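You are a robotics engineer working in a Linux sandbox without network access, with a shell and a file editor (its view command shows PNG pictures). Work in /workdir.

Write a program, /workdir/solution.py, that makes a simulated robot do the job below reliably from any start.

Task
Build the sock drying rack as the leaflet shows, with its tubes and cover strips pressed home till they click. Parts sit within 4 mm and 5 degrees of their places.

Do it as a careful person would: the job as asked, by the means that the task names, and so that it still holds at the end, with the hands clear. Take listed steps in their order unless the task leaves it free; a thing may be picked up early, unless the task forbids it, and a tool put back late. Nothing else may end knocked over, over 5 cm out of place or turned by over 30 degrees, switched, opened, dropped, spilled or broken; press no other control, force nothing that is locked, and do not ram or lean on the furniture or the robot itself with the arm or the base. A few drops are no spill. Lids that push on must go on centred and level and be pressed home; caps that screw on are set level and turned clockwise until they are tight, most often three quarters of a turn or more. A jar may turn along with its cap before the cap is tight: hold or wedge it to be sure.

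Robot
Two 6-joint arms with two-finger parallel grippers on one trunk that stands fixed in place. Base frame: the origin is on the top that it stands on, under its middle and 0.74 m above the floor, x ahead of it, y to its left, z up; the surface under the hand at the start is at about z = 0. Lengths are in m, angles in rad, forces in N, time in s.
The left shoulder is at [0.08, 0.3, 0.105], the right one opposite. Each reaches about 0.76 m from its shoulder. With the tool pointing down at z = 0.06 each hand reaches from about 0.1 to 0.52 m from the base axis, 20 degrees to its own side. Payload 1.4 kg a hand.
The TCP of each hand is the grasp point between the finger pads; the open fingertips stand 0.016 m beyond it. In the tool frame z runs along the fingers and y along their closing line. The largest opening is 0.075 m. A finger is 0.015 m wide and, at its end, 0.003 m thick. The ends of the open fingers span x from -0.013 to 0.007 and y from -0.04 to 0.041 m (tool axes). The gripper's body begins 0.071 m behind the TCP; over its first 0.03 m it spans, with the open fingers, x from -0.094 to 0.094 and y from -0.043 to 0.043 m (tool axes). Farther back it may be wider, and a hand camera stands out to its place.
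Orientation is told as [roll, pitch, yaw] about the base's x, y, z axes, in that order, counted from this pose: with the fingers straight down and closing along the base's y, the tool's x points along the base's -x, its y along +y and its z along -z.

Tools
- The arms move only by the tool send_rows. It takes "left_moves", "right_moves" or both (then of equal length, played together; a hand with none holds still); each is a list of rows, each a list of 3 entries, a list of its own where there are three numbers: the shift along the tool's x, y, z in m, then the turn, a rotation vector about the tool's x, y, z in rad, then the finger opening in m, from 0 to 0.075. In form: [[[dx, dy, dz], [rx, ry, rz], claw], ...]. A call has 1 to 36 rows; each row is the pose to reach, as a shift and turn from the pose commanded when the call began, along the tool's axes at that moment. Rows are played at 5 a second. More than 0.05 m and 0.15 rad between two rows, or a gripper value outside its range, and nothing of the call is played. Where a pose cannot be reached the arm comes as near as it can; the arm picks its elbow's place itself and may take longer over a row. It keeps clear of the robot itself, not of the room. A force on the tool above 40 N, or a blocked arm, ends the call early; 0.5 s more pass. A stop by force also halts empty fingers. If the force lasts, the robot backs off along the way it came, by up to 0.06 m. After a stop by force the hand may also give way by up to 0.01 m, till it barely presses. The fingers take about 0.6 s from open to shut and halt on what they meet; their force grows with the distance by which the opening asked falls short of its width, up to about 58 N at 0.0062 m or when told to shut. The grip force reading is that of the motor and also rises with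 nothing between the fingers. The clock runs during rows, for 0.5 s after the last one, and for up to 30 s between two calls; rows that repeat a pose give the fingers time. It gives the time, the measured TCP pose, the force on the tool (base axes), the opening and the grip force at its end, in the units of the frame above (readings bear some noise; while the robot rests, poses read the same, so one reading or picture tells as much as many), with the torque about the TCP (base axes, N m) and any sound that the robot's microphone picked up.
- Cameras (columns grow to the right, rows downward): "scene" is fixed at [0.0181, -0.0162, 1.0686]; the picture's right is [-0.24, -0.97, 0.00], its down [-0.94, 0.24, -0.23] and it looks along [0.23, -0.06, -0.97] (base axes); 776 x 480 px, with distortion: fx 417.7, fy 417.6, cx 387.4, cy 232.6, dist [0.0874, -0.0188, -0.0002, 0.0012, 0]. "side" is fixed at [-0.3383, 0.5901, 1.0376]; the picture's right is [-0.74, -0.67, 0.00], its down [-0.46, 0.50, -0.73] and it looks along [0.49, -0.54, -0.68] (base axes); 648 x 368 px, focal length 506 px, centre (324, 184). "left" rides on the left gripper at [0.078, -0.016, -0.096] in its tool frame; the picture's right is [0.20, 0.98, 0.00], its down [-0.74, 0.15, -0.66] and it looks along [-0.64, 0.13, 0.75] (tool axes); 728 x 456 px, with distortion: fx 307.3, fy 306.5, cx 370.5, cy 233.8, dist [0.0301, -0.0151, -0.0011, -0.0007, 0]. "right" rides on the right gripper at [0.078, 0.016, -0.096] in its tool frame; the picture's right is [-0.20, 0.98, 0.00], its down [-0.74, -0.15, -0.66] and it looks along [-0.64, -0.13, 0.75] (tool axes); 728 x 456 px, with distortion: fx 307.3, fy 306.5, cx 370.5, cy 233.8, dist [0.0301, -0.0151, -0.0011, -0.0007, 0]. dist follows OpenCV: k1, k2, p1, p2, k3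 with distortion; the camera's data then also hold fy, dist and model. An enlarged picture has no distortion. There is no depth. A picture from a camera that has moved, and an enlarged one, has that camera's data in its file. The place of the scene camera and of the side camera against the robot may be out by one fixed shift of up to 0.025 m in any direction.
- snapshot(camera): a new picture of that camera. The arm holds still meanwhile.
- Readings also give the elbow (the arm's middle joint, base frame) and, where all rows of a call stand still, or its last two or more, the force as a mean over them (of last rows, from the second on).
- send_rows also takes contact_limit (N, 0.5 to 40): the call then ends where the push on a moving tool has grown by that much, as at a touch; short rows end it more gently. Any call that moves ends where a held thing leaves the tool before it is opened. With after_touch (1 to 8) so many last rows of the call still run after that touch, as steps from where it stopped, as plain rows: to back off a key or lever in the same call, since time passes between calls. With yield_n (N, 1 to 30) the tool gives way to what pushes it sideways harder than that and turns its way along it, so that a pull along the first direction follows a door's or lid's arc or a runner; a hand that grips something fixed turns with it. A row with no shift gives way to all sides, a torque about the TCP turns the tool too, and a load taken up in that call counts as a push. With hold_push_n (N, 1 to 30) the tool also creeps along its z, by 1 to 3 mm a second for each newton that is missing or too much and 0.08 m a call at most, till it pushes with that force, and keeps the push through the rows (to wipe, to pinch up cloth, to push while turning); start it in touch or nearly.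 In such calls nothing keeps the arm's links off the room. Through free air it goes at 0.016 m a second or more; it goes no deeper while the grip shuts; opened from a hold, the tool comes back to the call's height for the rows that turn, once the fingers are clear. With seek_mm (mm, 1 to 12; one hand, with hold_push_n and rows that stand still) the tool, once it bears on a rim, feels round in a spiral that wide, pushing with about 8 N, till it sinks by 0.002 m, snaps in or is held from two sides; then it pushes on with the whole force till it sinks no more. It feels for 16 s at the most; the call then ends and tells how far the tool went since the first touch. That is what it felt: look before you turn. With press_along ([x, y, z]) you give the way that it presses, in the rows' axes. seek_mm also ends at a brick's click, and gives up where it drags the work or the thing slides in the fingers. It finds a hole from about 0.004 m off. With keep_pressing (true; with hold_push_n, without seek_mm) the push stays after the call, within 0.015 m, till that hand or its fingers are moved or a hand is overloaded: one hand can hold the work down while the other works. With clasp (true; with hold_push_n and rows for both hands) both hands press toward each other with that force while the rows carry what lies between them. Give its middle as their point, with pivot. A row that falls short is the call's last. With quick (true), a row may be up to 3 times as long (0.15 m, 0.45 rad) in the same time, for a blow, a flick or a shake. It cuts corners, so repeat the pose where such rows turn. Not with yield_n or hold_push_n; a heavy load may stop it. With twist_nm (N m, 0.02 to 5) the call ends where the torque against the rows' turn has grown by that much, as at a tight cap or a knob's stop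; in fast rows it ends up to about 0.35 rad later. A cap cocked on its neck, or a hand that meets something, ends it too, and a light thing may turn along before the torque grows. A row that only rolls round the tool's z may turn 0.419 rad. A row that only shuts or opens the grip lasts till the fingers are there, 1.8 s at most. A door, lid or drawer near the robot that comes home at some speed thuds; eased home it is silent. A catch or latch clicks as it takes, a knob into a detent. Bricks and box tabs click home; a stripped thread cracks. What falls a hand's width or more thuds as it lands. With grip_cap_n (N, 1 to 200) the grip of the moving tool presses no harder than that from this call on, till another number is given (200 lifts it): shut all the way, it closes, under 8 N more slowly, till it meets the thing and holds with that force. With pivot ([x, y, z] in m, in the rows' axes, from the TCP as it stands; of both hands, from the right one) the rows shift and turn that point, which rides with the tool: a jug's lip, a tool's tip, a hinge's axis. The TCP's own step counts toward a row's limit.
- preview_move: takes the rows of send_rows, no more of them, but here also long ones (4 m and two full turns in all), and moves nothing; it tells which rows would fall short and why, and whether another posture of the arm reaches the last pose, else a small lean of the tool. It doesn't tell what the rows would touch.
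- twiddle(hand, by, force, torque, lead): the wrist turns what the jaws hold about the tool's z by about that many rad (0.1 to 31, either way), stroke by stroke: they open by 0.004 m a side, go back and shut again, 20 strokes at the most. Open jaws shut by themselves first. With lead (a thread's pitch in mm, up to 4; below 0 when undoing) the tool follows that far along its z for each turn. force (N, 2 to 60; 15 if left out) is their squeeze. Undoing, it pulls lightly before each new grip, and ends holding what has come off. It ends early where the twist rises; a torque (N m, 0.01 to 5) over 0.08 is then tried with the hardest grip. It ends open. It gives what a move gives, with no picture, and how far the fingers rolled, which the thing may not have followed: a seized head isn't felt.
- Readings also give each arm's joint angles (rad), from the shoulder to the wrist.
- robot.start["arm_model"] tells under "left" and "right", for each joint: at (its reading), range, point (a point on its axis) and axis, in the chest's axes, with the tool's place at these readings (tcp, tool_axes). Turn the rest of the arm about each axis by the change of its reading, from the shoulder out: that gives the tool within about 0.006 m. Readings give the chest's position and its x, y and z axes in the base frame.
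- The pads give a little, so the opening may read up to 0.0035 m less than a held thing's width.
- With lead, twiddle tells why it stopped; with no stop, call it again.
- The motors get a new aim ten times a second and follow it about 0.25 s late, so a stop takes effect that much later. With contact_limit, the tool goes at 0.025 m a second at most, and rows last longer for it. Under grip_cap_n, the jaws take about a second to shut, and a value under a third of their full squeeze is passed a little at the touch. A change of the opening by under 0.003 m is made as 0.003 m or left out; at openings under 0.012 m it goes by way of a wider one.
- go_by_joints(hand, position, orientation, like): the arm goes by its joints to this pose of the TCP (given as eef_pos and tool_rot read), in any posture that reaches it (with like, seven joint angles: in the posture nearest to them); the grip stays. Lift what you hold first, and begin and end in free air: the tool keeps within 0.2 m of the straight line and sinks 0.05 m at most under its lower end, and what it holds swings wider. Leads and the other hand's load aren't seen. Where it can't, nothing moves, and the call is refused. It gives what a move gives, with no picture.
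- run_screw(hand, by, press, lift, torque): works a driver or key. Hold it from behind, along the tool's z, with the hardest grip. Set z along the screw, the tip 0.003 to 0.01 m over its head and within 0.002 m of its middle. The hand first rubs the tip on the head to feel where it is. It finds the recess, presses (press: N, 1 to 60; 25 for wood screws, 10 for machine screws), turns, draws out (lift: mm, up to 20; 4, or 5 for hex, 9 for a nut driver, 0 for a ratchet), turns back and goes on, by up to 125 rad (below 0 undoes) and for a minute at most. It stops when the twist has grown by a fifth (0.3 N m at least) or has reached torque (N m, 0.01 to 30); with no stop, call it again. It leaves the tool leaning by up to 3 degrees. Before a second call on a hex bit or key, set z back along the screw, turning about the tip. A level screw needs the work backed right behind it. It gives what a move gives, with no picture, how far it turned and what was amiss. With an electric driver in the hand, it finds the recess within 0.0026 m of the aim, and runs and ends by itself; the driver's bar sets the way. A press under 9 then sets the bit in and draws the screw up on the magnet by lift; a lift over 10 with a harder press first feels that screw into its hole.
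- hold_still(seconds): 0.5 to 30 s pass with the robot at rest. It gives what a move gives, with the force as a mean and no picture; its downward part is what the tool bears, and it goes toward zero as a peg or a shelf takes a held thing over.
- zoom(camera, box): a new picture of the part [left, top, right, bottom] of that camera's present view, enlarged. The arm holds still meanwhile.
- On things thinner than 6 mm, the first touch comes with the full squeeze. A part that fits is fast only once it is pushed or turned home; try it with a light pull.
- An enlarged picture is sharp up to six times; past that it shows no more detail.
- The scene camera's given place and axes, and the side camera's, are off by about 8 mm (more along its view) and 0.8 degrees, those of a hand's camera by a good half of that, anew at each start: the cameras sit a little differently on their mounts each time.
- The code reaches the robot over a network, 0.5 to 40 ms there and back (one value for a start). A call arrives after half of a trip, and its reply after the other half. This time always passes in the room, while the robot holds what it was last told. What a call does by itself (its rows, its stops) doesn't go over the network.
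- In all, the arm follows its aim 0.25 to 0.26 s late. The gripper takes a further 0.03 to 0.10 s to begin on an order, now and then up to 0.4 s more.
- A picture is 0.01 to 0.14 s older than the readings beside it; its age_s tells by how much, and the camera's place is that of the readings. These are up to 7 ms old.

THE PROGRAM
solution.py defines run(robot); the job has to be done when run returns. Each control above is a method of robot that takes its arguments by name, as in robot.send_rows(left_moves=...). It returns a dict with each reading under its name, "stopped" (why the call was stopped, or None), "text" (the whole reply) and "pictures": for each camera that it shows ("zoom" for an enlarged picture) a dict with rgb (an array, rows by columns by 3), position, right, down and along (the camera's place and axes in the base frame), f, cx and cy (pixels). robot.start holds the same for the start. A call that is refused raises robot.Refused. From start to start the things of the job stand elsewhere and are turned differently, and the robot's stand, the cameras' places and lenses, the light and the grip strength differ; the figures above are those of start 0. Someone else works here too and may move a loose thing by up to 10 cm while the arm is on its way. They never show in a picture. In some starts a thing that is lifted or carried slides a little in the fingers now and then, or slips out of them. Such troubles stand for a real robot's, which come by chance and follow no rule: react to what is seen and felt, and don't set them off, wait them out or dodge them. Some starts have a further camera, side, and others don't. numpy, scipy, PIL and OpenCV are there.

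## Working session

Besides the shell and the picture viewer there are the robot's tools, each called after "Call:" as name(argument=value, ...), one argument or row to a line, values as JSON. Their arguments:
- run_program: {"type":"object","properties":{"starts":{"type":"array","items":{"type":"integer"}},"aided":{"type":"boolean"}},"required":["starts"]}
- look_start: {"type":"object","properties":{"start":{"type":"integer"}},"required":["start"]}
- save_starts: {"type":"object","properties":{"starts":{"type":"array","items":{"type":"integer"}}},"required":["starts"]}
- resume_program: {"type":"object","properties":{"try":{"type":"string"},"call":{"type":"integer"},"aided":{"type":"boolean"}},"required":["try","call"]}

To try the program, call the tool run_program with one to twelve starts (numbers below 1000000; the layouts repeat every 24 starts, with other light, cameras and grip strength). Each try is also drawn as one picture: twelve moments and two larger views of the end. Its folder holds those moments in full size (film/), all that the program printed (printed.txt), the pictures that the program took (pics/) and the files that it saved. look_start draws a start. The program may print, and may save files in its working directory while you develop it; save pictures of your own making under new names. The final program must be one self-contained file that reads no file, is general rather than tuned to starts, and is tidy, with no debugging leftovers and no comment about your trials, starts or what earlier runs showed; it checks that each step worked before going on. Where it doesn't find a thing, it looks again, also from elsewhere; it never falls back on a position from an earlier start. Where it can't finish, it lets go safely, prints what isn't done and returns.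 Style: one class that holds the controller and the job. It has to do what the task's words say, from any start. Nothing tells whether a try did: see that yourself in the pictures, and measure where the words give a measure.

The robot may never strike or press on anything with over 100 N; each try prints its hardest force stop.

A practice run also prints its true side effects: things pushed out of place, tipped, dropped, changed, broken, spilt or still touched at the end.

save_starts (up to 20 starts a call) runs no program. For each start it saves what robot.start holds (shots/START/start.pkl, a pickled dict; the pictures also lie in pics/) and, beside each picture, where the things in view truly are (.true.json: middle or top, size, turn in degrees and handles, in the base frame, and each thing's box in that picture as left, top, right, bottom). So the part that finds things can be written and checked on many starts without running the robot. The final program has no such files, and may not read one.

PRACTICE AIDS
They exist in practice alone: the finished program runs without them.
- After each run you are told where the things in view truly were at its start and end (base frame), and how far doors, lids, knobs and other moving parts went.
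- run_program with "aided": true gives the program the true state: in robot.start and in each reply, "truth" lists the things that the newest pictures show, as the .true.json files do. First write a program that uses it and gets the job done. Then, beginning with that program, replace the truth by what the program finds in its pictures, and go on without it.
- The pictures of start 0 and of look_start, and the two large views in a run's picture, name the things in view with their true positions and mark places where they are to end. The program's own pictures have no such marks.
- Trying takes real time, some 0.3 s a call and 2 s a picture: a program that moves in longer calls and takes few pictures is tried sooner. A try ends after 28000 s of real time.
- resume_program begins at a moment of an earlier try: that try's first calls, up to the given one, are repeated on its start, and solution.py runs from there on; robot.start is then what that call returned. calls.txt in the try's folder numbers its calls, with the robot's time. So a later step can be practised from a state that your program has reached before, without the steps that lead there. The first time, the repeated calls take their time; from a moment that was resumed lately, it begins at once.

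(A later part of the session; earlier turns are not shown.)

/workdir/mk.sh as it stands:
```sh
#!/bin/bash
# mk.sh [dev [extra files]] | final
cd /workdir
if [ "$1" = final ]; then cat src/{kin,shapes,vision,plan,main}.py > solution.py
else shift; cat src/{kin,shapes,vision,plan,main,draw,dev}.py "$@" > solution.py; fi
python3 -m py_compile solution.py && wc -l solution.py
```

```bash
cd /workdir && ls runs/059_start9000/pics | grep png | sort -n | awk -F_ '$1>725 && $1<790' | tr '\n' ' '; echo; sed -n 660,712p runs/059_start9000/calls.txt | awk '{printf "%s:%s:%s ", $1,$2,$4}'; cat tile.py mont.py | head -40; cat src/plan.py
```

```text
726_right.png 727_zoom.png 728_zoom.png 732_right.png 733_zoom.png 734_zoom.png 741_scene.png 742_zoom.png 745_right.png 746_zoom.png 755_scene.png 756_zoom.png 760_right.png 761_zoom.png 770_scene.png 771_zoom.png 772_scene.png 773_zoom.png 774_zoom.png 775_zoom.png 776_zoom.png 777_zoom.png 778_zoom.png 779_zoom.png 780_zoom.png 781_zoom.png 782_zoom.png 783_scene.png 784_zoom.png 785_scene.png 786_zoom.png 787_zoom.png 788_zoom.png 789_zoom.png 
660:1208.4:zoom 661:1214.8:send_rows 662:1214.8:snapshot 663:1214.9:zoom 664:1214.9:zoom 665:1220.8:send_rows 666:1220.9:snapshot 667:1220.9:zoom 668:1220.9:zoom 669:1226.7:send_rows 670:1226.7:snapshot 671:1226.7:zoom 672:1226.8:zoom 673:1230.1:send_rows 674:1231.2:send_rows 675:1232.9:send_rows 676:1232.9:snapshot 677:1233.0:zoom 678:1233.0:zoom 679:1234.7:send_rows 680:1235.6:send_rows 681:1237.3:send_rows 682:1237.3:snapshot 683:1237.3:zoom 684:1237.3:zoom 685:1243.0:send_rows 686:1247.1:send_rows 687:1249.4:send_rows 688:1254.0:send_rows 689:1258.5:send_rows 690:1259.6:send_rows 691:1259.6:snapshot 692:1259.7:zoom 693:1264.6:send_rows 694:1268.7:send_rows 695:1268.7:snapshot 696:1268.8:zoom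 697:1274.0:send_rows 698:1275.5:send_rows 699:1278.6:send_rows 700:1280.7:send_rows 701:1282.8:send_rows 702:1284.7:send_rows 703:1289.6:send_rows 704:1293.7:send_rows 705:1293.7:snapshot 706:1293.8:zoom 707:1303.1:send_rows 708:1305.2:send_rows 709:1309.3:send_rows 710:1309.3:snapshot 711:1309.3:zoom 712:1311.2:send_rows import sys,cv2,numpy as np
out,cols=sys.argv[1],int(sys.argv[2]); fs=sys.argv[3:]
sc=1.0
if fs[0].replace('.','').isdigit(): sc=float(fs[0]); fs=fs[1:]
ims=[cv2.imread(f) for f in fs]
H=max(i.shape[0] for i in ims);W=max(i.shape[1] for i in ims)
ims=[cv2.copyMakeBorder(i,0,H-i.shape[0],0,W-i.shape[1],0) for i in ims]
while len(ims)%cols: ims.append(ims[0]*0)
im=np.vstack([np.hstack(ims[i:i+cols]) for i in range(0,len(ims),cols)])
cv2.imwrite(out,cv2.resize(im,None,fx=sc,fy=sc,interpolation=cv2.INTER_AREA))
import pickle,sys,numpy as np,cv2
def load(s): return pickle.load(open(f'shots/{s}/start.pkl','rb'))
if __name__=='__main__':
    for k in range(0,20,4):
        ims=[]
        for s in range(k,k+4):
            im=load(s)['pictures']['scene']['rgb'][:,:,::-1].copy()
            im=cv2.resize(im,(776,480))
            cv2.putText(im,str(s),(10,30),0,1,(255,255,255),2)
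            ims.append(im)
        cv2.imwrite(f'v/m{k}.png',np.vstack([np.hstack(ims[:2]),np.hstack(ims[2:])]))
    for s in range(20):
        d=load(s)
        print(s,d['left_eef_pos'],d['right_eef_pos'],list(d['pictures']))
        for c in ('scene','left'):
            p=d['pictures'][c]; print('    ',p['rgb'].shape,p['position'],p['along'],p['f'],p.get('dist'))


# ---------------------------------------------------------------- planning

def chain(*beads):
    """Spheres (x, y, z, radius); between two given ones comes the count of steps from one to the next."""
    steps = [np.linspace(a, b, count + 1)[1:] for a, count, b in zip(beads[::2], beads[1::2], beads[2::2])]
    return np.vstack([beads[0], *steps])


def bar_grasps(height, offsets):
    """Tool poses across a lying bar, and how awkward each is."""
    offset, tilt = (grid.ravel() for grid in np.meshgrid(offsets, np.radians(np.arange(-30, 46, 7.5))))
    poses = shifted(np.outer(offset, EX) + height * UP) @ turned(1, -tilt) @ TOOL_DOWN
    return poses, ((offset - 0.01) / 0.06) ** 2 + (tilt / 0.7) ** 2


def side_grasps(middle, height, offsets):
    """The same across a bar that lies on its side, facing either end."""
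    poses, awkward = bar_grasps(height, offsets)
    return shifted(middle * UP) @ turned(0, np.pi / 2) @ either_way(2, poses), np.tile(awkward, 2)


def tube_grasps(heights, tilts, short=0.0):
    """Tool poses on a standing tube, with the TCP so much short of its axis, and how awkward each is."""
    height, tilt = (grid.ravel() for grid in np.meshgrid(heights, np.radians(tilts)))
    poses = shifted(np.outer(height, UP) - np.outer(short * np.sign(tilt), EX)) @ turned(1, -tilt) @ TOOL_DOWN
    return poses, ((height - 0.085) / 0.06) ** 2 + ((np.abs(tilt) - 0.6) / 0.5) ** 2


def with_makeshifts(usual, makeshifts):
    """Adds grasps that are meant for a part which has fallen."""
    return np.concatenate([usual[0], makeshifts[0]]), np.r_[usual[1], makeshifts[1] + 25]


def fingertip_poses():
    """Tool poses that put the lowest corner of the shut fingertips on a spot."""
    tilt, roll = (np.radians(grid.ravel()) for grid in np.meshgrid(np.arange(5, 56, 5), np.arange(-135, 181, 45)))
    corners = np.outer(0.0015 + 0.004 * np.cos(roll), EX) + 0.0145 * UP
    return turned(1, -tilt) @ TOOL_DOWN @ turned(2, roll) @ shifted(-corners), (tilt / 0.6) ** 2 + (roll / 3) ** 2


def either_way(axis, turns):
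    """The given turns of a part, each also with its ends swapped about that axis."""
    return np.concatenate([turns, turned(axis, np.pi) @ turns])


def handling(widths, opening, depth, grasps, alike, beads, ends, leeway=(0,)):
    """How a kind of part is handled: `widths` are the gaps of a grip along its y and its z, `depth` is how far it
    goes into its seat, `alike` are the turns that leave it looking the same, and `leeway` the steps by which
    the hand may be askew where reach is short."""
    return SimpleNamespace(widths=widths, opening=opening, depth=depth, grasps=grasps[0], awkward=grasps[1],
                           alike=alike, beads=np.vstack(beads), ends=np.array(ends, float), leeway=np.array(leeway))


SPINS = np.radians(np.arange(0, 360, 12))
LEEWAY = range(-4, 5)
ALONG_BAR = np.linspace(-0.08, 0.08, 9)
TUBE_GRASPS = with_makeshifts(tube_grasps((0.085, 0.1, 0.12, 0.14), np.arange(15, 70, 9)),
                              tube_grasps((0.09, 0.115, 0.14), (-90, -75, -60, -47, 60, 70, 80, 90), 0.0085))
RAIL_GRASPS = with_makeshifts(bar_grasps(0.033, ALONG_BAR), side_grasps(0.028, 0.007, (-0.034, 0, 0.034)))
ROD_GRASPS = with_makeshifts(bar_grasps(0.006, (-0.085, -0.06, -0.03, 0, 0.03, 0.06, 0.085)),
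                             bar_grasps(0.0095, (-0.085, -0.04, 0, 0.04, 0.085)))
FLAT_GRASPS = bar_grasps(0.0175, ALONG_BAR)
STRIP_GRASPS = with_makeshifts(FLAT_GRASPS, side_grasps(STRIP_TOP / 2, 0.0175, ALONG_BAR[::2]))
FACE_DOWN = either_way(2, [shifted(STRIP_TOP * UP) @ turned(0, np.pi)])  # the two ways to turn a strip over
HANDLING = {
    "tube": handling((0.016, 0.016), 0.046, 0.028, TUBE_GRASPS, either_way(0, turned(2, SPINS)),
                     [chain((0, 0, 0.008, TUBE_R), 9, (0, 0, 0.152, TUBE_R))], [(0, 0, 0), (0, 0, 0.06)]),
    "rail": handling((0.02, 0.022), 0.042, 0.017, RAIL_GRASPS, either_way(2, [np.eye(4)]),
                     [chain((-0.1, 0, 0.029, 0.012), 12, (0.1, 0, 0.029, 0.012)),
                      chain((-SOCKET_Y, 0, 0.012, 0.014), 1, (SOCKET_Y, 0, 0.012, 0.014))],
                     [(-SOCKET_Y, 0, 0), (SOCKET_Y, 0, 0)], LEEWAY),
    "rod": handling((0.01, 0.01), 0.028, 0.012, ROD_GRASPS, either_way(2, turned(0, SPINS)),
                    [chain((-0.126, 0, 0, 0.006), 18, (0.126, 0, 0, 0.006))], [(-SOCKET_X, 0, 0), (SOCKET_X, 0, 0)]),
    "strip": handling((0.02, 0.01), 0.042, 0.008, STRIP_GRASPS, either_way(2, [np.eye(4)]),
                      [chain((-0.103, y, 0.005, 0.005), 12, (0.103, y, 0.005, 0.005)) for y in (-0.005, 0.005)],
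                      [(-PEG_X, 0, 0), (PEG_X, 0, 0)], LEEWAY)}
HANDLING["tube"].alike[len(SPINS):, 2, 3] = TUBE_LENGTH
HANDLING["spot"] = handling((0, 0), 0, 0.006, fingertip_poses(), turned(2, SPINS), [(0, 0, 0.005, 0)], [(0, 0, 0)])
HOVER = 0.008  # gap under a part while it is lined up with its seat
LEAST_OUTREACH = 0.045
SLANTS = (0, 0.07, 0.14, 0.21, 0.28)
PRESSES = (14, 22, 28, 34)  # N, tried in turn till a part clicks

LINK_BEADS = {1: chain((0, 0, 0.19, 0.038), 2, (0, 0, 0.27, 0.045)),
              2: chain((-0.03, 0, 0.02, 0.07), 1, (-0.06, 0, 0.1, 0.04), 3, (-0.06, 0, 0.245, 0.045)),
              3: chain((-0.02, 0, 0.07, 0.06))}
PALM_BEADS = np.vstack([chain((-0.05, 0, -0.18, 0.045), 2, (-0.05, 0, -0.11, 0.042))]
                       + [chain((-0.084, y, -0.076, 0.016), 3, (-0.004, y, -0.076, 0.016)) for y in (-0.032, 0, 0.032)])
FINGER_BEADS = chain((-0.002, 0, -0.05, 0.0105), 4, (0.004, 0, -0.014, 0.0035), 4, (0.005, 0, 0.013, 0.002), 1,
                     (-0.003, 0, 0.013, 0.002), 4, (-0.025, 0, -0.016, 0.003), 3, (-0.045, 0, -0.043, 0.008), 3,
                     (-0.088, 0, -0.059, 0.009))


def arm_beads(arm, q, gap, load=None):
    """Centres and radii of spheres that fill an arm in the postures q; `load` holds more, in the tool's frame."""
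    fingers = [FINGER_BEADS + np.outer(gap / 2 + FINGER_BEADS[:, 3], (0, side, 0, 0)) for side in (-1, 1)]
    eye = arm.camera.local[:3, 3]
    camera = chain((0, eye[1], -0.116, 0.013), 2, (0.05, eye[1], -0.116, 0.013), 1, (*(eye + (0.009, 0, -0.011)), 0.03))
    sets = [*LINK_BEADS.items(), (6, np.vstack([PALM_BEADS, camera, *fingers]))] + ([] if load is None else [(6, load)])
    frames = true_frames(arm.hand, arm.errors, q)
    centres = [beads[..., :3] @ frames[:, link, :3, :3].transpose(0, 2, 1) + frames[:, link, None, :3, 3]
               for link, beads in sets]
    radii = [beads.reshape(-1, *beads.shape[-2:])[0, :, 3] for _, beads in sets]
    return np.float32(np.concatenate(centres, 1)), np.float32(np.concatenate(radii))


def load_beads(kind, grasps):
    """The spheres of a held part in the tool's frame."""
    beads = HANDLING[kind].beads
    placed = np.c_[beads[:, :3], np.ones(len(beads))] @ np.swapaxes(inv(grasps), -1, -2)
    placed[..., 3] = beads[:, 3]
    return placed


def obstacles_of(things, other_arm=None):
    """The rounded boxes that an arm has to keep clear of."""
    boxes = [(where(thing) @ shifted(row[:3]), row[3:]) for thing in things for row in thing.shape.bulk]
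    if other_arm:
        centres, radii = arm_beads(other_arm, other_arm.q[None], 0)
        boxes += [(shifted(centre), (0, 0, 0, r + 0.035)) for centre, r in zip(centres[0], radii) if r > 0.02]
        boxes += [(where(other_arm.tool) @ shifted((-0.04, 0, -0.04)), (0.05, 0.05, 0.05, 0.02))]
    frames, sizes = np.float32(inv([T for T, _ in boxes])), np.float32([size for _, size in boxes])
    return SimpleNamespace(turns=frames[:, :3, :3].transpose(1, 2, 0).copy(), shifts=frames[:, :3, 3].T,
                           halves=sizes[:, :3].T, radii=sizes[:, 3])


def distance_to(obstacles, centres, radii):
    """The least distance from each row of spheres to the obstacles."""
    nearest = []
    for points in np.array_split(centres.reshape(-1, 3), 1 + centres.size // 6000):
        squares = sum(np.maximum(np.abs(points @ turn + shift) - half, 0) ** 2
                      for turn, shift, half in zip(obstacles.turns, obstacles.shifts, obstacles.halves))
        nearest.append((np.sqrt(squares) - obstacles.radii).min(1))
    return (np.concatenate(nearest).reshape(centres.shape[:2]) - radii).min(1)


def rest_on(part, bearers, eye):
    """Raises and tilts a fallen part along the line of sight, just enough for it to lie on what is under it."""
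    beads = load_beads(part.kind, inv(where(part)))
    close = np.linalg.norm(np.diff(beads, axis=0), axis=1) < 0.02
    beads = np.vstack([beads, *np.linspace(beads[:-1][close], beads[1:][close], 4)])
    middle = beads[:, :3].mean(0)
    sight = unit(eye - middle)
    lift, tilt = (grid.ravel() for grid in np.meshgrid(np.arange(0, 0.06, 0.002), np.arange(-14, 15) * 0.025))
    moves = np.c_[np.outer(lift, sight), np.outer(tilt, unit(np.cross(sight, beads[1, :3] - beads[0, :3])))]
    moves = shifted(middle) @ untwist(moves) @ shifted(-middle)
    centres = np.array([apply(move, beads[:, :3]) for move in moves])
    sunk = distance_to(obstacles_of(bearers), centres, beads[:, 3]) < -0.004
    best = np.argmin(sunk + lift + 0.05 * np.abs(tilt))
    part.local = shifted(0.003 * UP * bool(lift[best] or tilt[best])) @ moves[best] @ part.local


def surroundings(things, other_arm):
    """The obstacles for an arm, and those of them that are no part of the robot."""
    obstacles = obstacles_of(things, other_arm)
    obstacles.outer = obstacles_of([thing for thing in things if thing.kind != "body"])
    return obstacles


def clearance(arm, q, gap, load, obstacles):
    """The least distance, in each posture, to the obstacles and from the hand to the upper arm.
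    Near the shoulder the arm strays little, so a distance there counts threefold."""
    shoulder = true_frames(arm.hand, arm.errors, q)[:, None, 1, :3]
    root = shoulder[..., 3] + np.linspace(0.05, 0.17, 6)[:, None] * shoulder[..., 2]
    centres, radii = arm_beads(arm, q, gap, load)
    upper, hand = slice(len(LINK_BEADS[1])), slice(sum(map(len, LINK_BEADS.values())), None)
    own = np.linalg.norm(centres[:, hand, None] - centres[:, None, upper], axis=3) - radii[hand, None] - radii[upper]
    return np.min([distance_to(obstacles, centres, radii), own.min((1, 2)),
                   3 * distance_to(obstacles.outer, root, 0.035)], 0)


GUARDED = obstacles_of([make_thing("guard", np.eye(4))])


def guard_clearance(arm, q):
    """How far postures are from those that the robot refuses as too near to its own body."""
    beads = np.array([(-0.037, 0, -0.075, 0.08), (0.085, arm.camera.local[1, 3], -0.111, 0.03),
                      (-0.002, -0.039, -0.008, 0.032), (-0.002, 0.039, -0.008, 0.032)])
    frames = shifted(ARM_FOOT[arm.hand]) @ link_frames(q)
    centres = beads[:, :3] @ frames[:, 6, :3, :3].transpose(0, 2, 1) + frames[:, 6, None, :3, 3]
    upper_arm = np.linspace(frames[:, 1, :3, 3], frames[:, 2, :3, 3], 9, axis=1)
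    own = np.linalg.norm(centres[:, None] - upper_arm[:, :, None], axis=3) - beads[:, 3] - 0.03
    return np.minimum(distance_to(GUARDED, centres, beads[:, 3]), own.min((1, 2)))


def outreach(q):
    """How far the wrist stands out from the arm's upright axis; near it, the arm's yaw is ill defined."""
    wrist = link_frames(q)[..., 4, :, 3]
    return wrist[..., 0] * np.cos(q[..., 0]) + wrist[..., 1] * np.sin(q[..., 0])


def posture(arm, T):
    return motor_angles(arm.hand, arm.errors, T @ inv(arm.bias))


def easy_posture(arm, T, pivot=(0, 0, 0)):
    """Postures that bring the tool to T, swung outward about a point of it as far as the wrist's limit demands."""
    out = T[..., :3, 3] - T[..., :3, :3] @ TCP_OFFSET - ARM_FOOT[arm.hand]
    yaw, T = np.arctan2(out[..., 1], out[..., 0]), T @ shifted(pivot)
    for _ in range(9):
        q = posture(arm, T @ inv(shifted(pivot)))
        excess = np.nan_to_num(np.maximum(q[..., 3] - Q_HIGH[3], (Q_LOW[2] - q[..., 2]) / 3) + 0.04, nan=0.15)
        if np.all(excess < 0.002):
            break
        swing = turned(2, yaw) @ turned(1, -0.8 * np.clip(excess, 0, 0.25)) @ turned(2, -yaw)
        T[..., :3, :3] = (swing @ T)[..., :3, :3]
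    return q


def stations(kind, T):
    """Where the tool passes when it takes or sets down a part at T: empty, there, hovering, and clear above."""
    depth = HANDLING[kind].depth
    lean = T[..., 2:3, 1]
    between_fingers = unit(UP - lean * T[..., :3, 1] - lean ** 2 * T[..., :3, 2])
    away = T @ shifted((0, 0, -0.055)) if kind == "tube" else shifted(0.045 * between_fingers) @ T
    return away, T, shifted((depth + HOVER) * UP) @ T, shifted((depth + 0.035) * UP) @ T


def press_offset(arm, q, point, force, slant=0.0):
    """By how much the motors' aim has to lead the posture q for the tool to press down at a point.
    With a slant, that share of the force goes outward, away from the arm's foot."""
    outward = turned(2, q[..., 0])[..., :3, 0]
    push = force * (slant * outward - UP)[..., None, :]
    return joint_torques(true_frames(arm.hand, arm.errors, q), point, push) * (1 / STIFFNESS + ERROR_MEAN[6:12])


def press_costs(arm, q):
    """For each slant: how hard it is to press from the postures q; inf where the robot would not take such an aim."""
    tips, costs = true_frames(arm.hand, arm.errors, q)[:, 6, :3, 3], []
    for slant in SLANTS:
        aim = q + press_offset(arm, q, tips, PRESSES[-2], slant)
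        taken = (headroom(aim) > 0) & (outreach(aim) > 0.7 * LEAST_OUTREACH) & (guard_clearance(arm, aim) > 0.008)
        costs.append(np.where(taken, (np.abs(aim - q)[:, 3:].max(1) / 0.35) ** 2 + 15 * slant, np.inf))
    return np.array(costs)


def visit_costs(arm, kind, poses, grasps, obstacles, seated):
    """How hard it is to take or seat a part at poses, given in rows with one for each grasp; inf if impossible."""
    T = (poses @ grasps).reshape(-1, 4, 4)
    costs = np.full(len(T), np.inf)
    able = np.flatnonzero(headroom(joint_angles(inv(shifted(ARM_FOOT[arm.hand])) @ T)) > -0.1)
    away, at, hover, above = stations(kind, T[able])
    q = np.array([easy_posture(arm, away), posture(arm, at), posture(arm, hover), easy_posture(arm, above)])
    room = headroom(q[1:3]).min(0)
    good = (room > 0.04) & (headroom(q).min(0) > 0.01) & (outreach(q).min(0) > LEAST_OUTREACH)
    able, q, room = able[good], q[:, good], room[good]
    if len(able):
        how, load = HANDLING[kind], load_beads(kind, grasps[able % len(grasps)])
        space = np.min([clearance(arm, q[0], how.opening, None, obstacles) - 0.006,
                        clearance(arm, q[1], how.opening, None, obstacles),
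                        clearance(arm, q[3], how.widths[0], load, obstacles) - 0.006], 0)
        stretch = 2 * ramp(q[2, :, 2], 1.0, 0.4) + ramp(np.abs(q[1, :, 4]), 0.7, 1.3) + ramp(outreach(q[1]), 0.13, 0.04)
        guard = np.min([guard_clearance(arm, postures) for postures in q], 0)
        effort = (3 * ramp(space, 0.012, 0) ** 3 + 2 * ramp(room, 0.2, 0.04) ** 2 + 2 * stretch ** 2
                  + 16 * ramp(guard, 0.035, -0.005) ** 2 + (space < 0.0005) * (50 - 5000 * space))
        costs[able] = np.where((space > -0.0018) & (guard > -0.005), effort, np.inf)
        if seated and kind in ("tube", "spot"):
            costs[able] += np.minimum(press_costs(arm, q[1]).min(0), np.inf if kind == "spot" else 8)
    return costs.reshape(len(poses), -1)


def best_visits(arm, kind, pose, grasps, obstacles, seated):
    """For each grasp: the least cost of a visit to a part at that pose, and the turn of the part that gives it.
    Where reach is short, a bar leans over in its seat, and a loose one is taken askew and swung round."""
    how = HANDLING[kind]
    if seated:
        askew = turned(0, np.outer(0.07 * how.leeway, np.ones(len(grasps))))
    else:
        askew = shifted(grasps[:, :3, 3]) @ turned(2, 0.17 * how.leeway)[:, None] @ shifted(-grasps[:, :3, 3])
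    turns = (how.alike[:, None, None] @ askew).reshape(-1, *grasps.shape)
    steps = np.tile(np.abs(how.leeway), len(how.alike))[:, None]
    costs = visit_costs(arm, kind, pose @ turns, grasps, obstacles, seated) + 2 * (steps > 0) + 0.6 * steps ** 2
    return costs.min(0), turns[costs.argmin(0), np.arange(len(grasps))]


LEVERS = np.array([0.4, 0.4, 0.35, 0.25, 0.2, 0.12])  # m that the hand moves per rad of each joint


def span(a, b):
    return np.linalg.norm((b - a) * LEVERS, axis=-1)


def find_route(start, goal, space_at, rng):
    """Postures from start to goal with free straight moves between them (two random trees), or None."""
    ends = np.array([start, goal])
    least = space_at(ends)
    least = np.minimum(0.7 * least, least - 0.002)

    def free(a, b):
        q = np.linspace(a, b, 2 + int(span(a, b) / 0.012))
        return np.all(space_at(q) >= np.minimum((least + 0.12 * span(ends, q[:, None])).min(1), 0.035))

    trees = [[[start]], [[goal]]]
    route = [start, goal] if free(start, goal) else None
    for attempt in range(1500):
        if route:
            return shorten(route, free, rng)
        side = attempt % 2
        aim = start + rng.uniform() * (goal - start) + rng.normal((0, -0.25, -0.25, 0, 0, 0), 0.25 + attempt / 1500)
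        branch = min(trees[side], key=lambda path: span(path[-1], aim))
        step = (aim - branch[-1]) * min(1, rng.uniform(0.03, 0.25) / span(branch[-1], aim))
        node = np.clip(branch[-1] + step, Q_LOW + 0.05, Q_HIGH - 0.05)
        if free(branch[-1], node):
            trees[side].append(branch + [node])
            other = min(trees[1 - side], key=lambda path: span(path[-1], node))
            if free(node, other[-1]):
                route = (branch + [node] + other[::-1])[::-1 if side else 1]
    return None


def shorten(route, free, rng):
    for _ in range(12):
        i, j = np.sort(rng.integers(len(route), size=2))
        if j > i + 1 and free(route[i], route[j]):
            route = route[:i + 1] + route[j:]
    return route


def paced(a, b, step=0.04):
    """Postures for the rows from a to b, easing in and out, with the tool moving by at most `step` a row."""
    if headroom(b) < -0.2:
        raise RuntimeError("a pose is out of reach")
    for count in range(1, 400):
        share = (1 - np.cos(np.linspace(0, np.pi, count + 1))) / 4 + np.linspace(0, 0.5, count + 1)
        q = a + share[:, None] * (b - a)
        tool = link_frames(q)[:, 6]
        moves = np.linalg.norm(twist(inv(tool[:-1]) @ tool[1:]).reshape(-1, 2, 3), axis=2)
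        if np.all(moves < (step, 3.1 * step)) and np.abs(np.diff(q, axis=0)).max() < 4 * step:
            break
    return list(q[1:])
```

```bash
cd /workdir && P=runs/059_start9000/pics; python3 tile.py v/a.png 3 0.7 $P/741_scene.png $P/745_right.png $P/746_zoom.png $P/755_scene.png $P/760_right.png $P/761_zoom.png $P/772_scene.png $P/773_zoom.png $P/776_zoom.png
```

```text
(no output)
```

View /workdir/v/a.png

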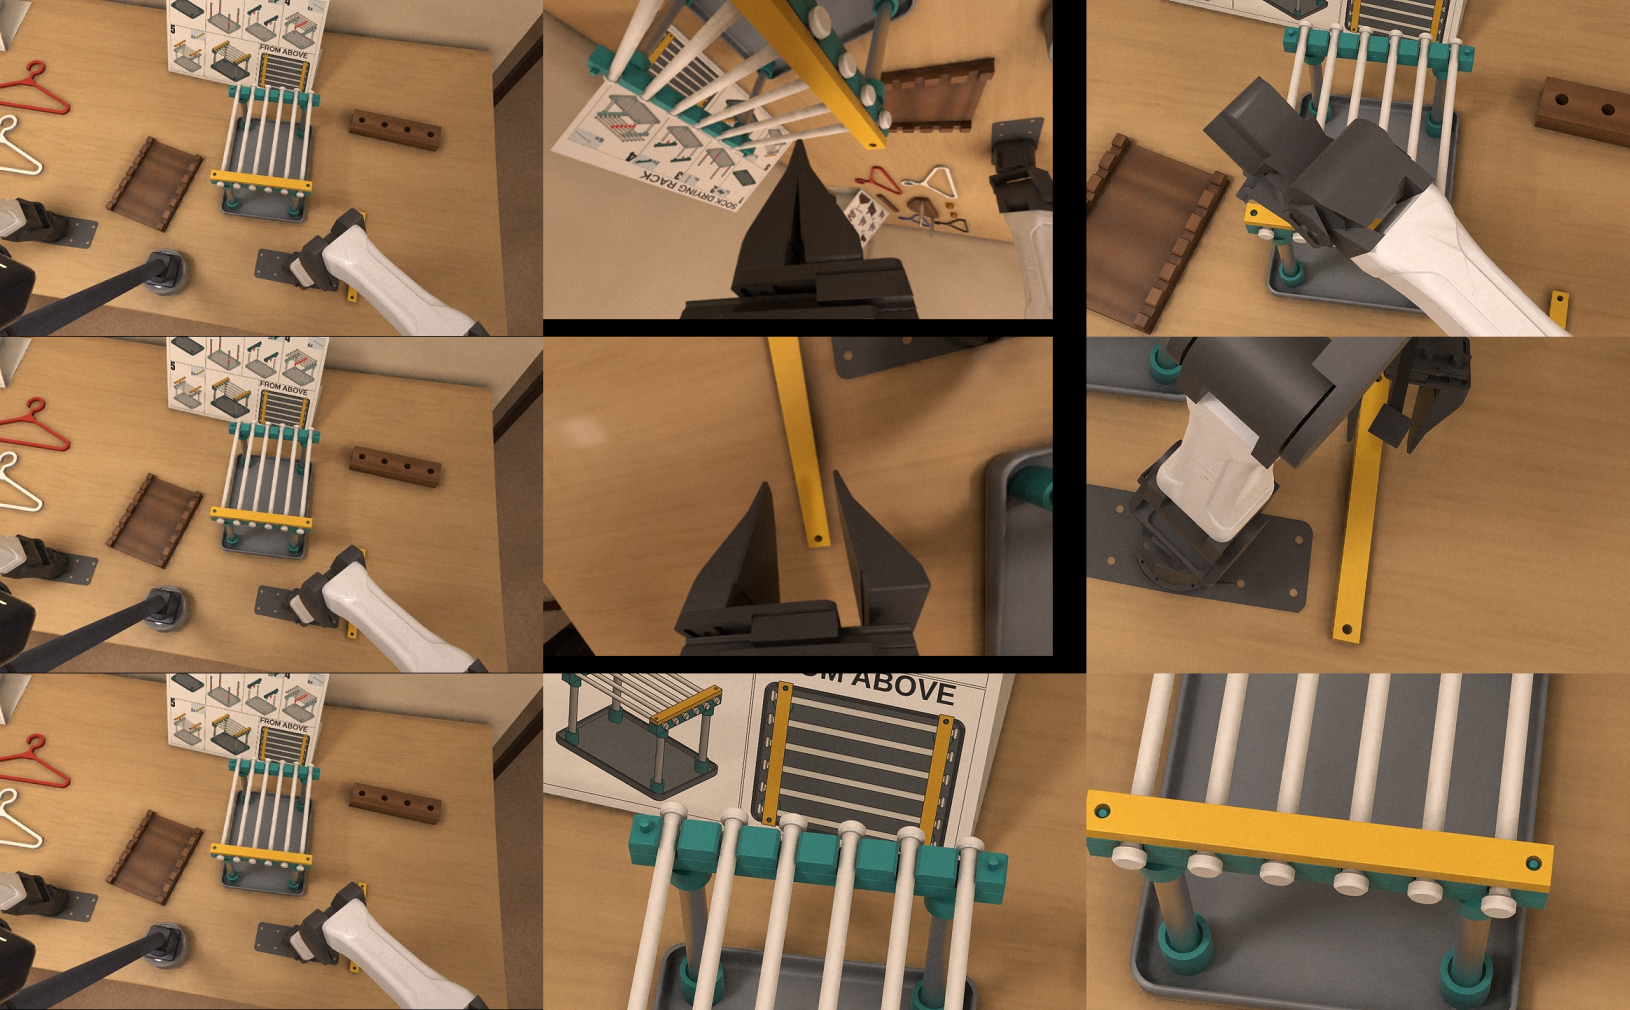

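```bash
cd /workdir && P=runs/059_start9000/pics; python3 tile.py v/a.png 4 0.5 $P/77[3-9]_zoom.png $P/78[0-2]_zoom.png; ./mk.sh dev
```

```text
2185 solution.py
```

View /workdir/v/a.png

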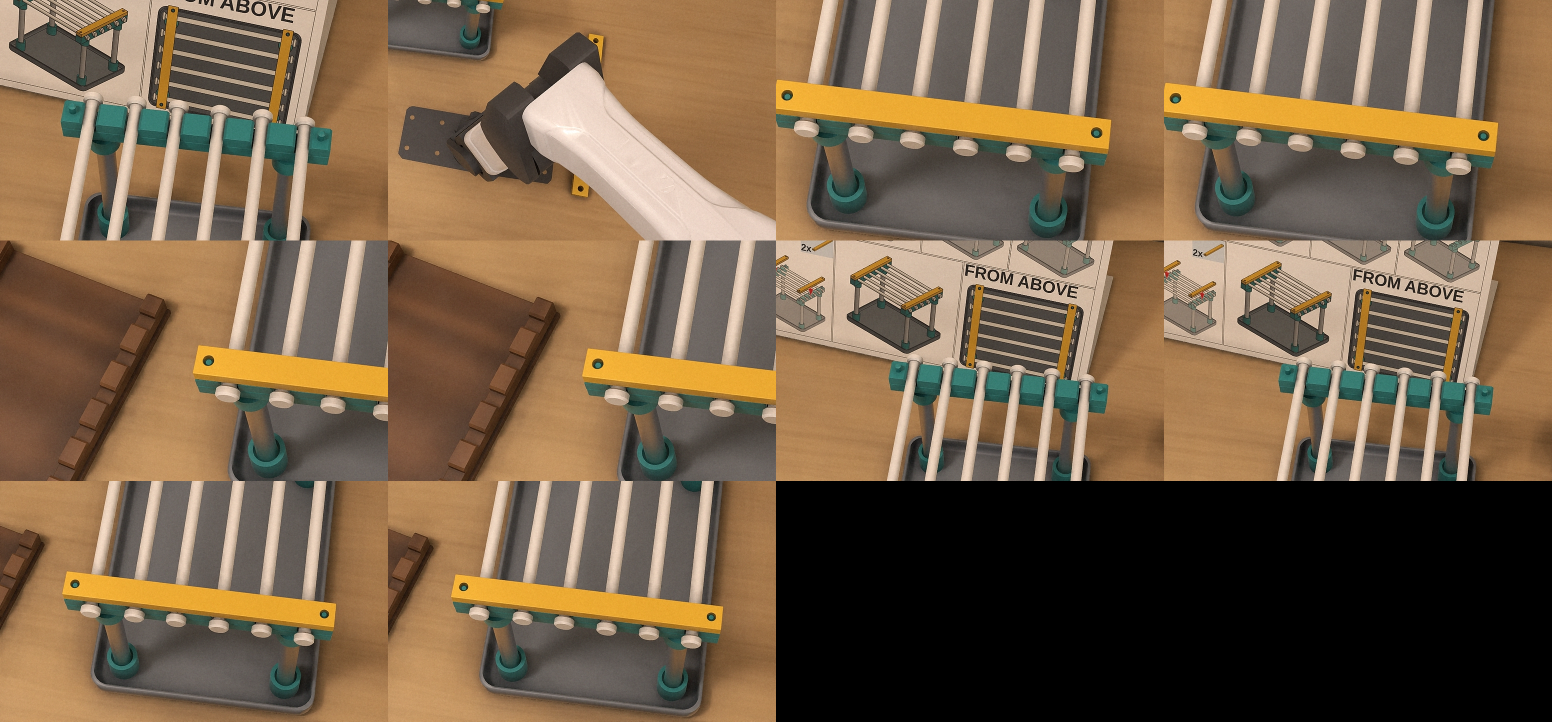

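Call:
run_program(
  starts=[9000],
  aided=true,
)

```text
start 9000: the program ran to its end; ended at 1419 s after 727 calls; force stops 0; side effects: none; picture: runs/060_start9000/film.png
truly, at the start (base frame, m): rack base middle [0.306, -0.188, 0.017], turned -178.0 degrees; notched rail middle [0.338, -0.447, 0.024], turned -7.0 degrees; notched rail middle [0.4, -0.47, 0.024], turned 0.0 degrees; drying rod middle [0.132, 0.109, 0.023], turned -103.0 degrees; drying rod middle [0.165, 0.101, 0.023], turned -103.0 degrees; drying rod middle [0.198, 0.094, 0.023], turned -103.0 degrees; drying rod middle [0.231, 0.086, 0.023], turned -103.0 degrees; drying rod middle [0.264, 0.079, 0.023], turned -103.0 degrees; drying rod middle [0.298, 0.071, 0.023], turned -103.0 degrees; upright tube middle [0.476, -0.413, 0.085], turned -95.0 degrees; upright tube middle [0.471, -0.473, 0.085], turned -95.0 degrees; upright tube middle [0.466, -0.533, 0.085], turned -95.0 degrees; upright tube middle [0.461, -0.593, 0.085], turned -95.0 degrees; cover strip middle [0.118, -0.434, 0.005], turned -92.0 degrees; cover strip middle [0.271, -0.458, 0.005], turned 5.0 degrees; small hanger middle [0.447, 0.525, 0.005], turned -90.0 degrees
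truly, at the end (base frame, m): rack base middle [0.306, -0.188, 0.017], turned -178.0 degrees; notched rail middle [0.418, -0.184, 0.174], turned 3.0 degrees; notched rail middle [0.194, -0.193, 0.174], turned -177.0 degrees; drying rod middle [0.31, -0.24, 0.183], turned -177.0 degrees; drying rod middle [0.309, -0.274, 0.183], turned -177.0 degrees; drying rod middle [0.303, -0.104, 0.183], turned 3.0 degrees; drying rod middle [0.306, -0.138, 0.183], turned 3.0 degrees; drying rod middle [0.305, -0.172, 0.183], turned -177.0 degrees; drying rod middle [0.309, -0.206, 0.183], turned -177.0 degrees; upright tube middle [0.198, -0.269, 0.086], turned -2.0 degrees; upright tube middle [0.191, -0.117, 0.086], turned 9.0 degrees; upright tube middle [0.421, -0.259, 0.086], turned -144.0 degrees; upright tube middle [0.415, -0.107, 0.086], turned -15.0 degrees; cover strip middle [0.194, -0.193, 0.194], turned 2.0 degrees; cover strip middle [0.418, -0.184, 0.194], turned 3.0 degrees
stopped in row 5 (right hand): the held thing left the tool; the commanded pose is now the measured one
real 1692 cpu 135 {'send_rows': (407, 1343), 'snapshotscene': (22, 17), 'zoomscene': (123, 83), 'snapshotleft': (33, 26), 'snapshotright': (71, 51), 'zoomleft': (46, 28), 'zoomright': (21, 12), 'go_by_joints': (3, 2), 'hold_still': (1, 1)}
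```

```bash
cd /workdir; ./brief.sh 60; ls runs/060_start9000/st | sort -n | tail -8 | tr '\n' ' '; echo; grep -n "PICK right strip\|PICK left strip\|TROUBLE\|LOSE\|locate strip\|  try strip" runs/060_start9000/log.txt | tail -30 | cut -c1-220; cat runs/059_start9000/pics/774_zoom.json; echo; cat runs/059_start9000/pics/772_scene.json
```

```text
060_start9000 63:r-tube*. 108:r-tube*. 154:r-tube*. 203:r-tube*. 249:r-rail. 285:r-rail. 328:l-rod. 369:l-rod. 414:l-rod. 458:l-rod. 499:r-rod. 542:r-rod. 584:r-strip <592 stopped in row 5 (right hand): the held thing left the tool; the comma> <593 LOSE strip [ 274.1 -450.5   44.2]> 605:r-strip. P* 669:r-strip. P*
499.pkl 542.pkl 584.pkl 605.pkl 653.pkl 669.pkl 712.pkl 727.pkl 
23:[12 20s]   try strip 0.98 [ 271.  -447.8    5. ]
24:[12 20s] locate strip True strip true [ 271. -458.    5.] tilt 0 est-true [ 0.  10.2 -0. ]
28:[13 20s]   try strip 0 [ 271.  -447.8    5. ]
32:[14 20s]   try strip 0.36 [ 565.7 -110.     5. ]
33:[14 20s] locate strip False strip true [ 271. -458.    5.] tilt 0 est-true [ 29. 458.   0.]
45:[20 38s]   try strip 0.87 [ 118.5 -424.9    5. ]
46:[20 38s] locate strip True strip true [ 118. -434.    5.] tilt 0 est-true [ 0.5  9.1 -0. ]
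760:[584 1142s] ==== PICK right strip [ 271.  -448.8    5. ] grasp [60.   0.  17.5] 38.0
770:[592 1159s] !! TROUBLE RuntimeError: stopped in row 5 (right hand): the held thing left the tool; the commanded pose is now the measured one IN ['assemble', 'advance', 'pick', 'lift', 'glide', 'play']
771:[593 1160s] !! LOSE strip [ 274.1 -450.5   44.2]
778:[599 1166s]   try strip 0.0 [ 187.7 -216.9  193.8]
781:[600 1166s]   try strip 0.0 [ 418.4 -172.8  194.1]
787:[601 1166s]   try strip 0.99 [ 275.5 -454.4    4.5]
793:[602 1166s]   try strip 1.0 [ 275.5 -454.4    4.5]
799:[603 1166s]   try strip 0.5 [ 276.  -450.6   10. ]
805:[604 1166s]   try strip 0.45 [ 557.4 -110.1    5. ]
811:[605 1166s]   try strip 0.64 [ 556.7 -116.    10.4]
812:[605 1166s] locate strip True strip true [ 275. -464.    5.] tilt 0 est-true [ 0.5  9.6 -0.5]
813:[605 1166s] ==== PICK right strip [ 275.5 -454.4    4.5] grasp [-60.    0.   17.5] -30.0
904:[669 1301s] ==== PICK right strip [ 118.5 -424.9    5. ] grasp [60.   0.  17.5] 23.0
{"position": [-0.1331, -0.2599, 1.0283], "right": [0.1665, -0.986, 0.0], "down": [-0.8989, -0.1518, -0.4111], "along": [0.4053, 0.0684, -0.9116], "f": 1526.8, "cx": 83.5, "cy": -100.8, "age_s": 0.07}
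{"position": [-0.1331, -0.2599, 1.0283], "right": [0.1665, -0.986, 0.0], "down": [-0.8989, -0.1518, -0.4111], "along": [0.4053, 0.0684, -0.9116], "f": 595.1, "cx": 387.4, "cy": 232.6, "fy": 594.9, "dist": [0.0874, -0.0188, -0.0002, 0.0012, 0], "model": "radial", "age_s": 0.079}
```

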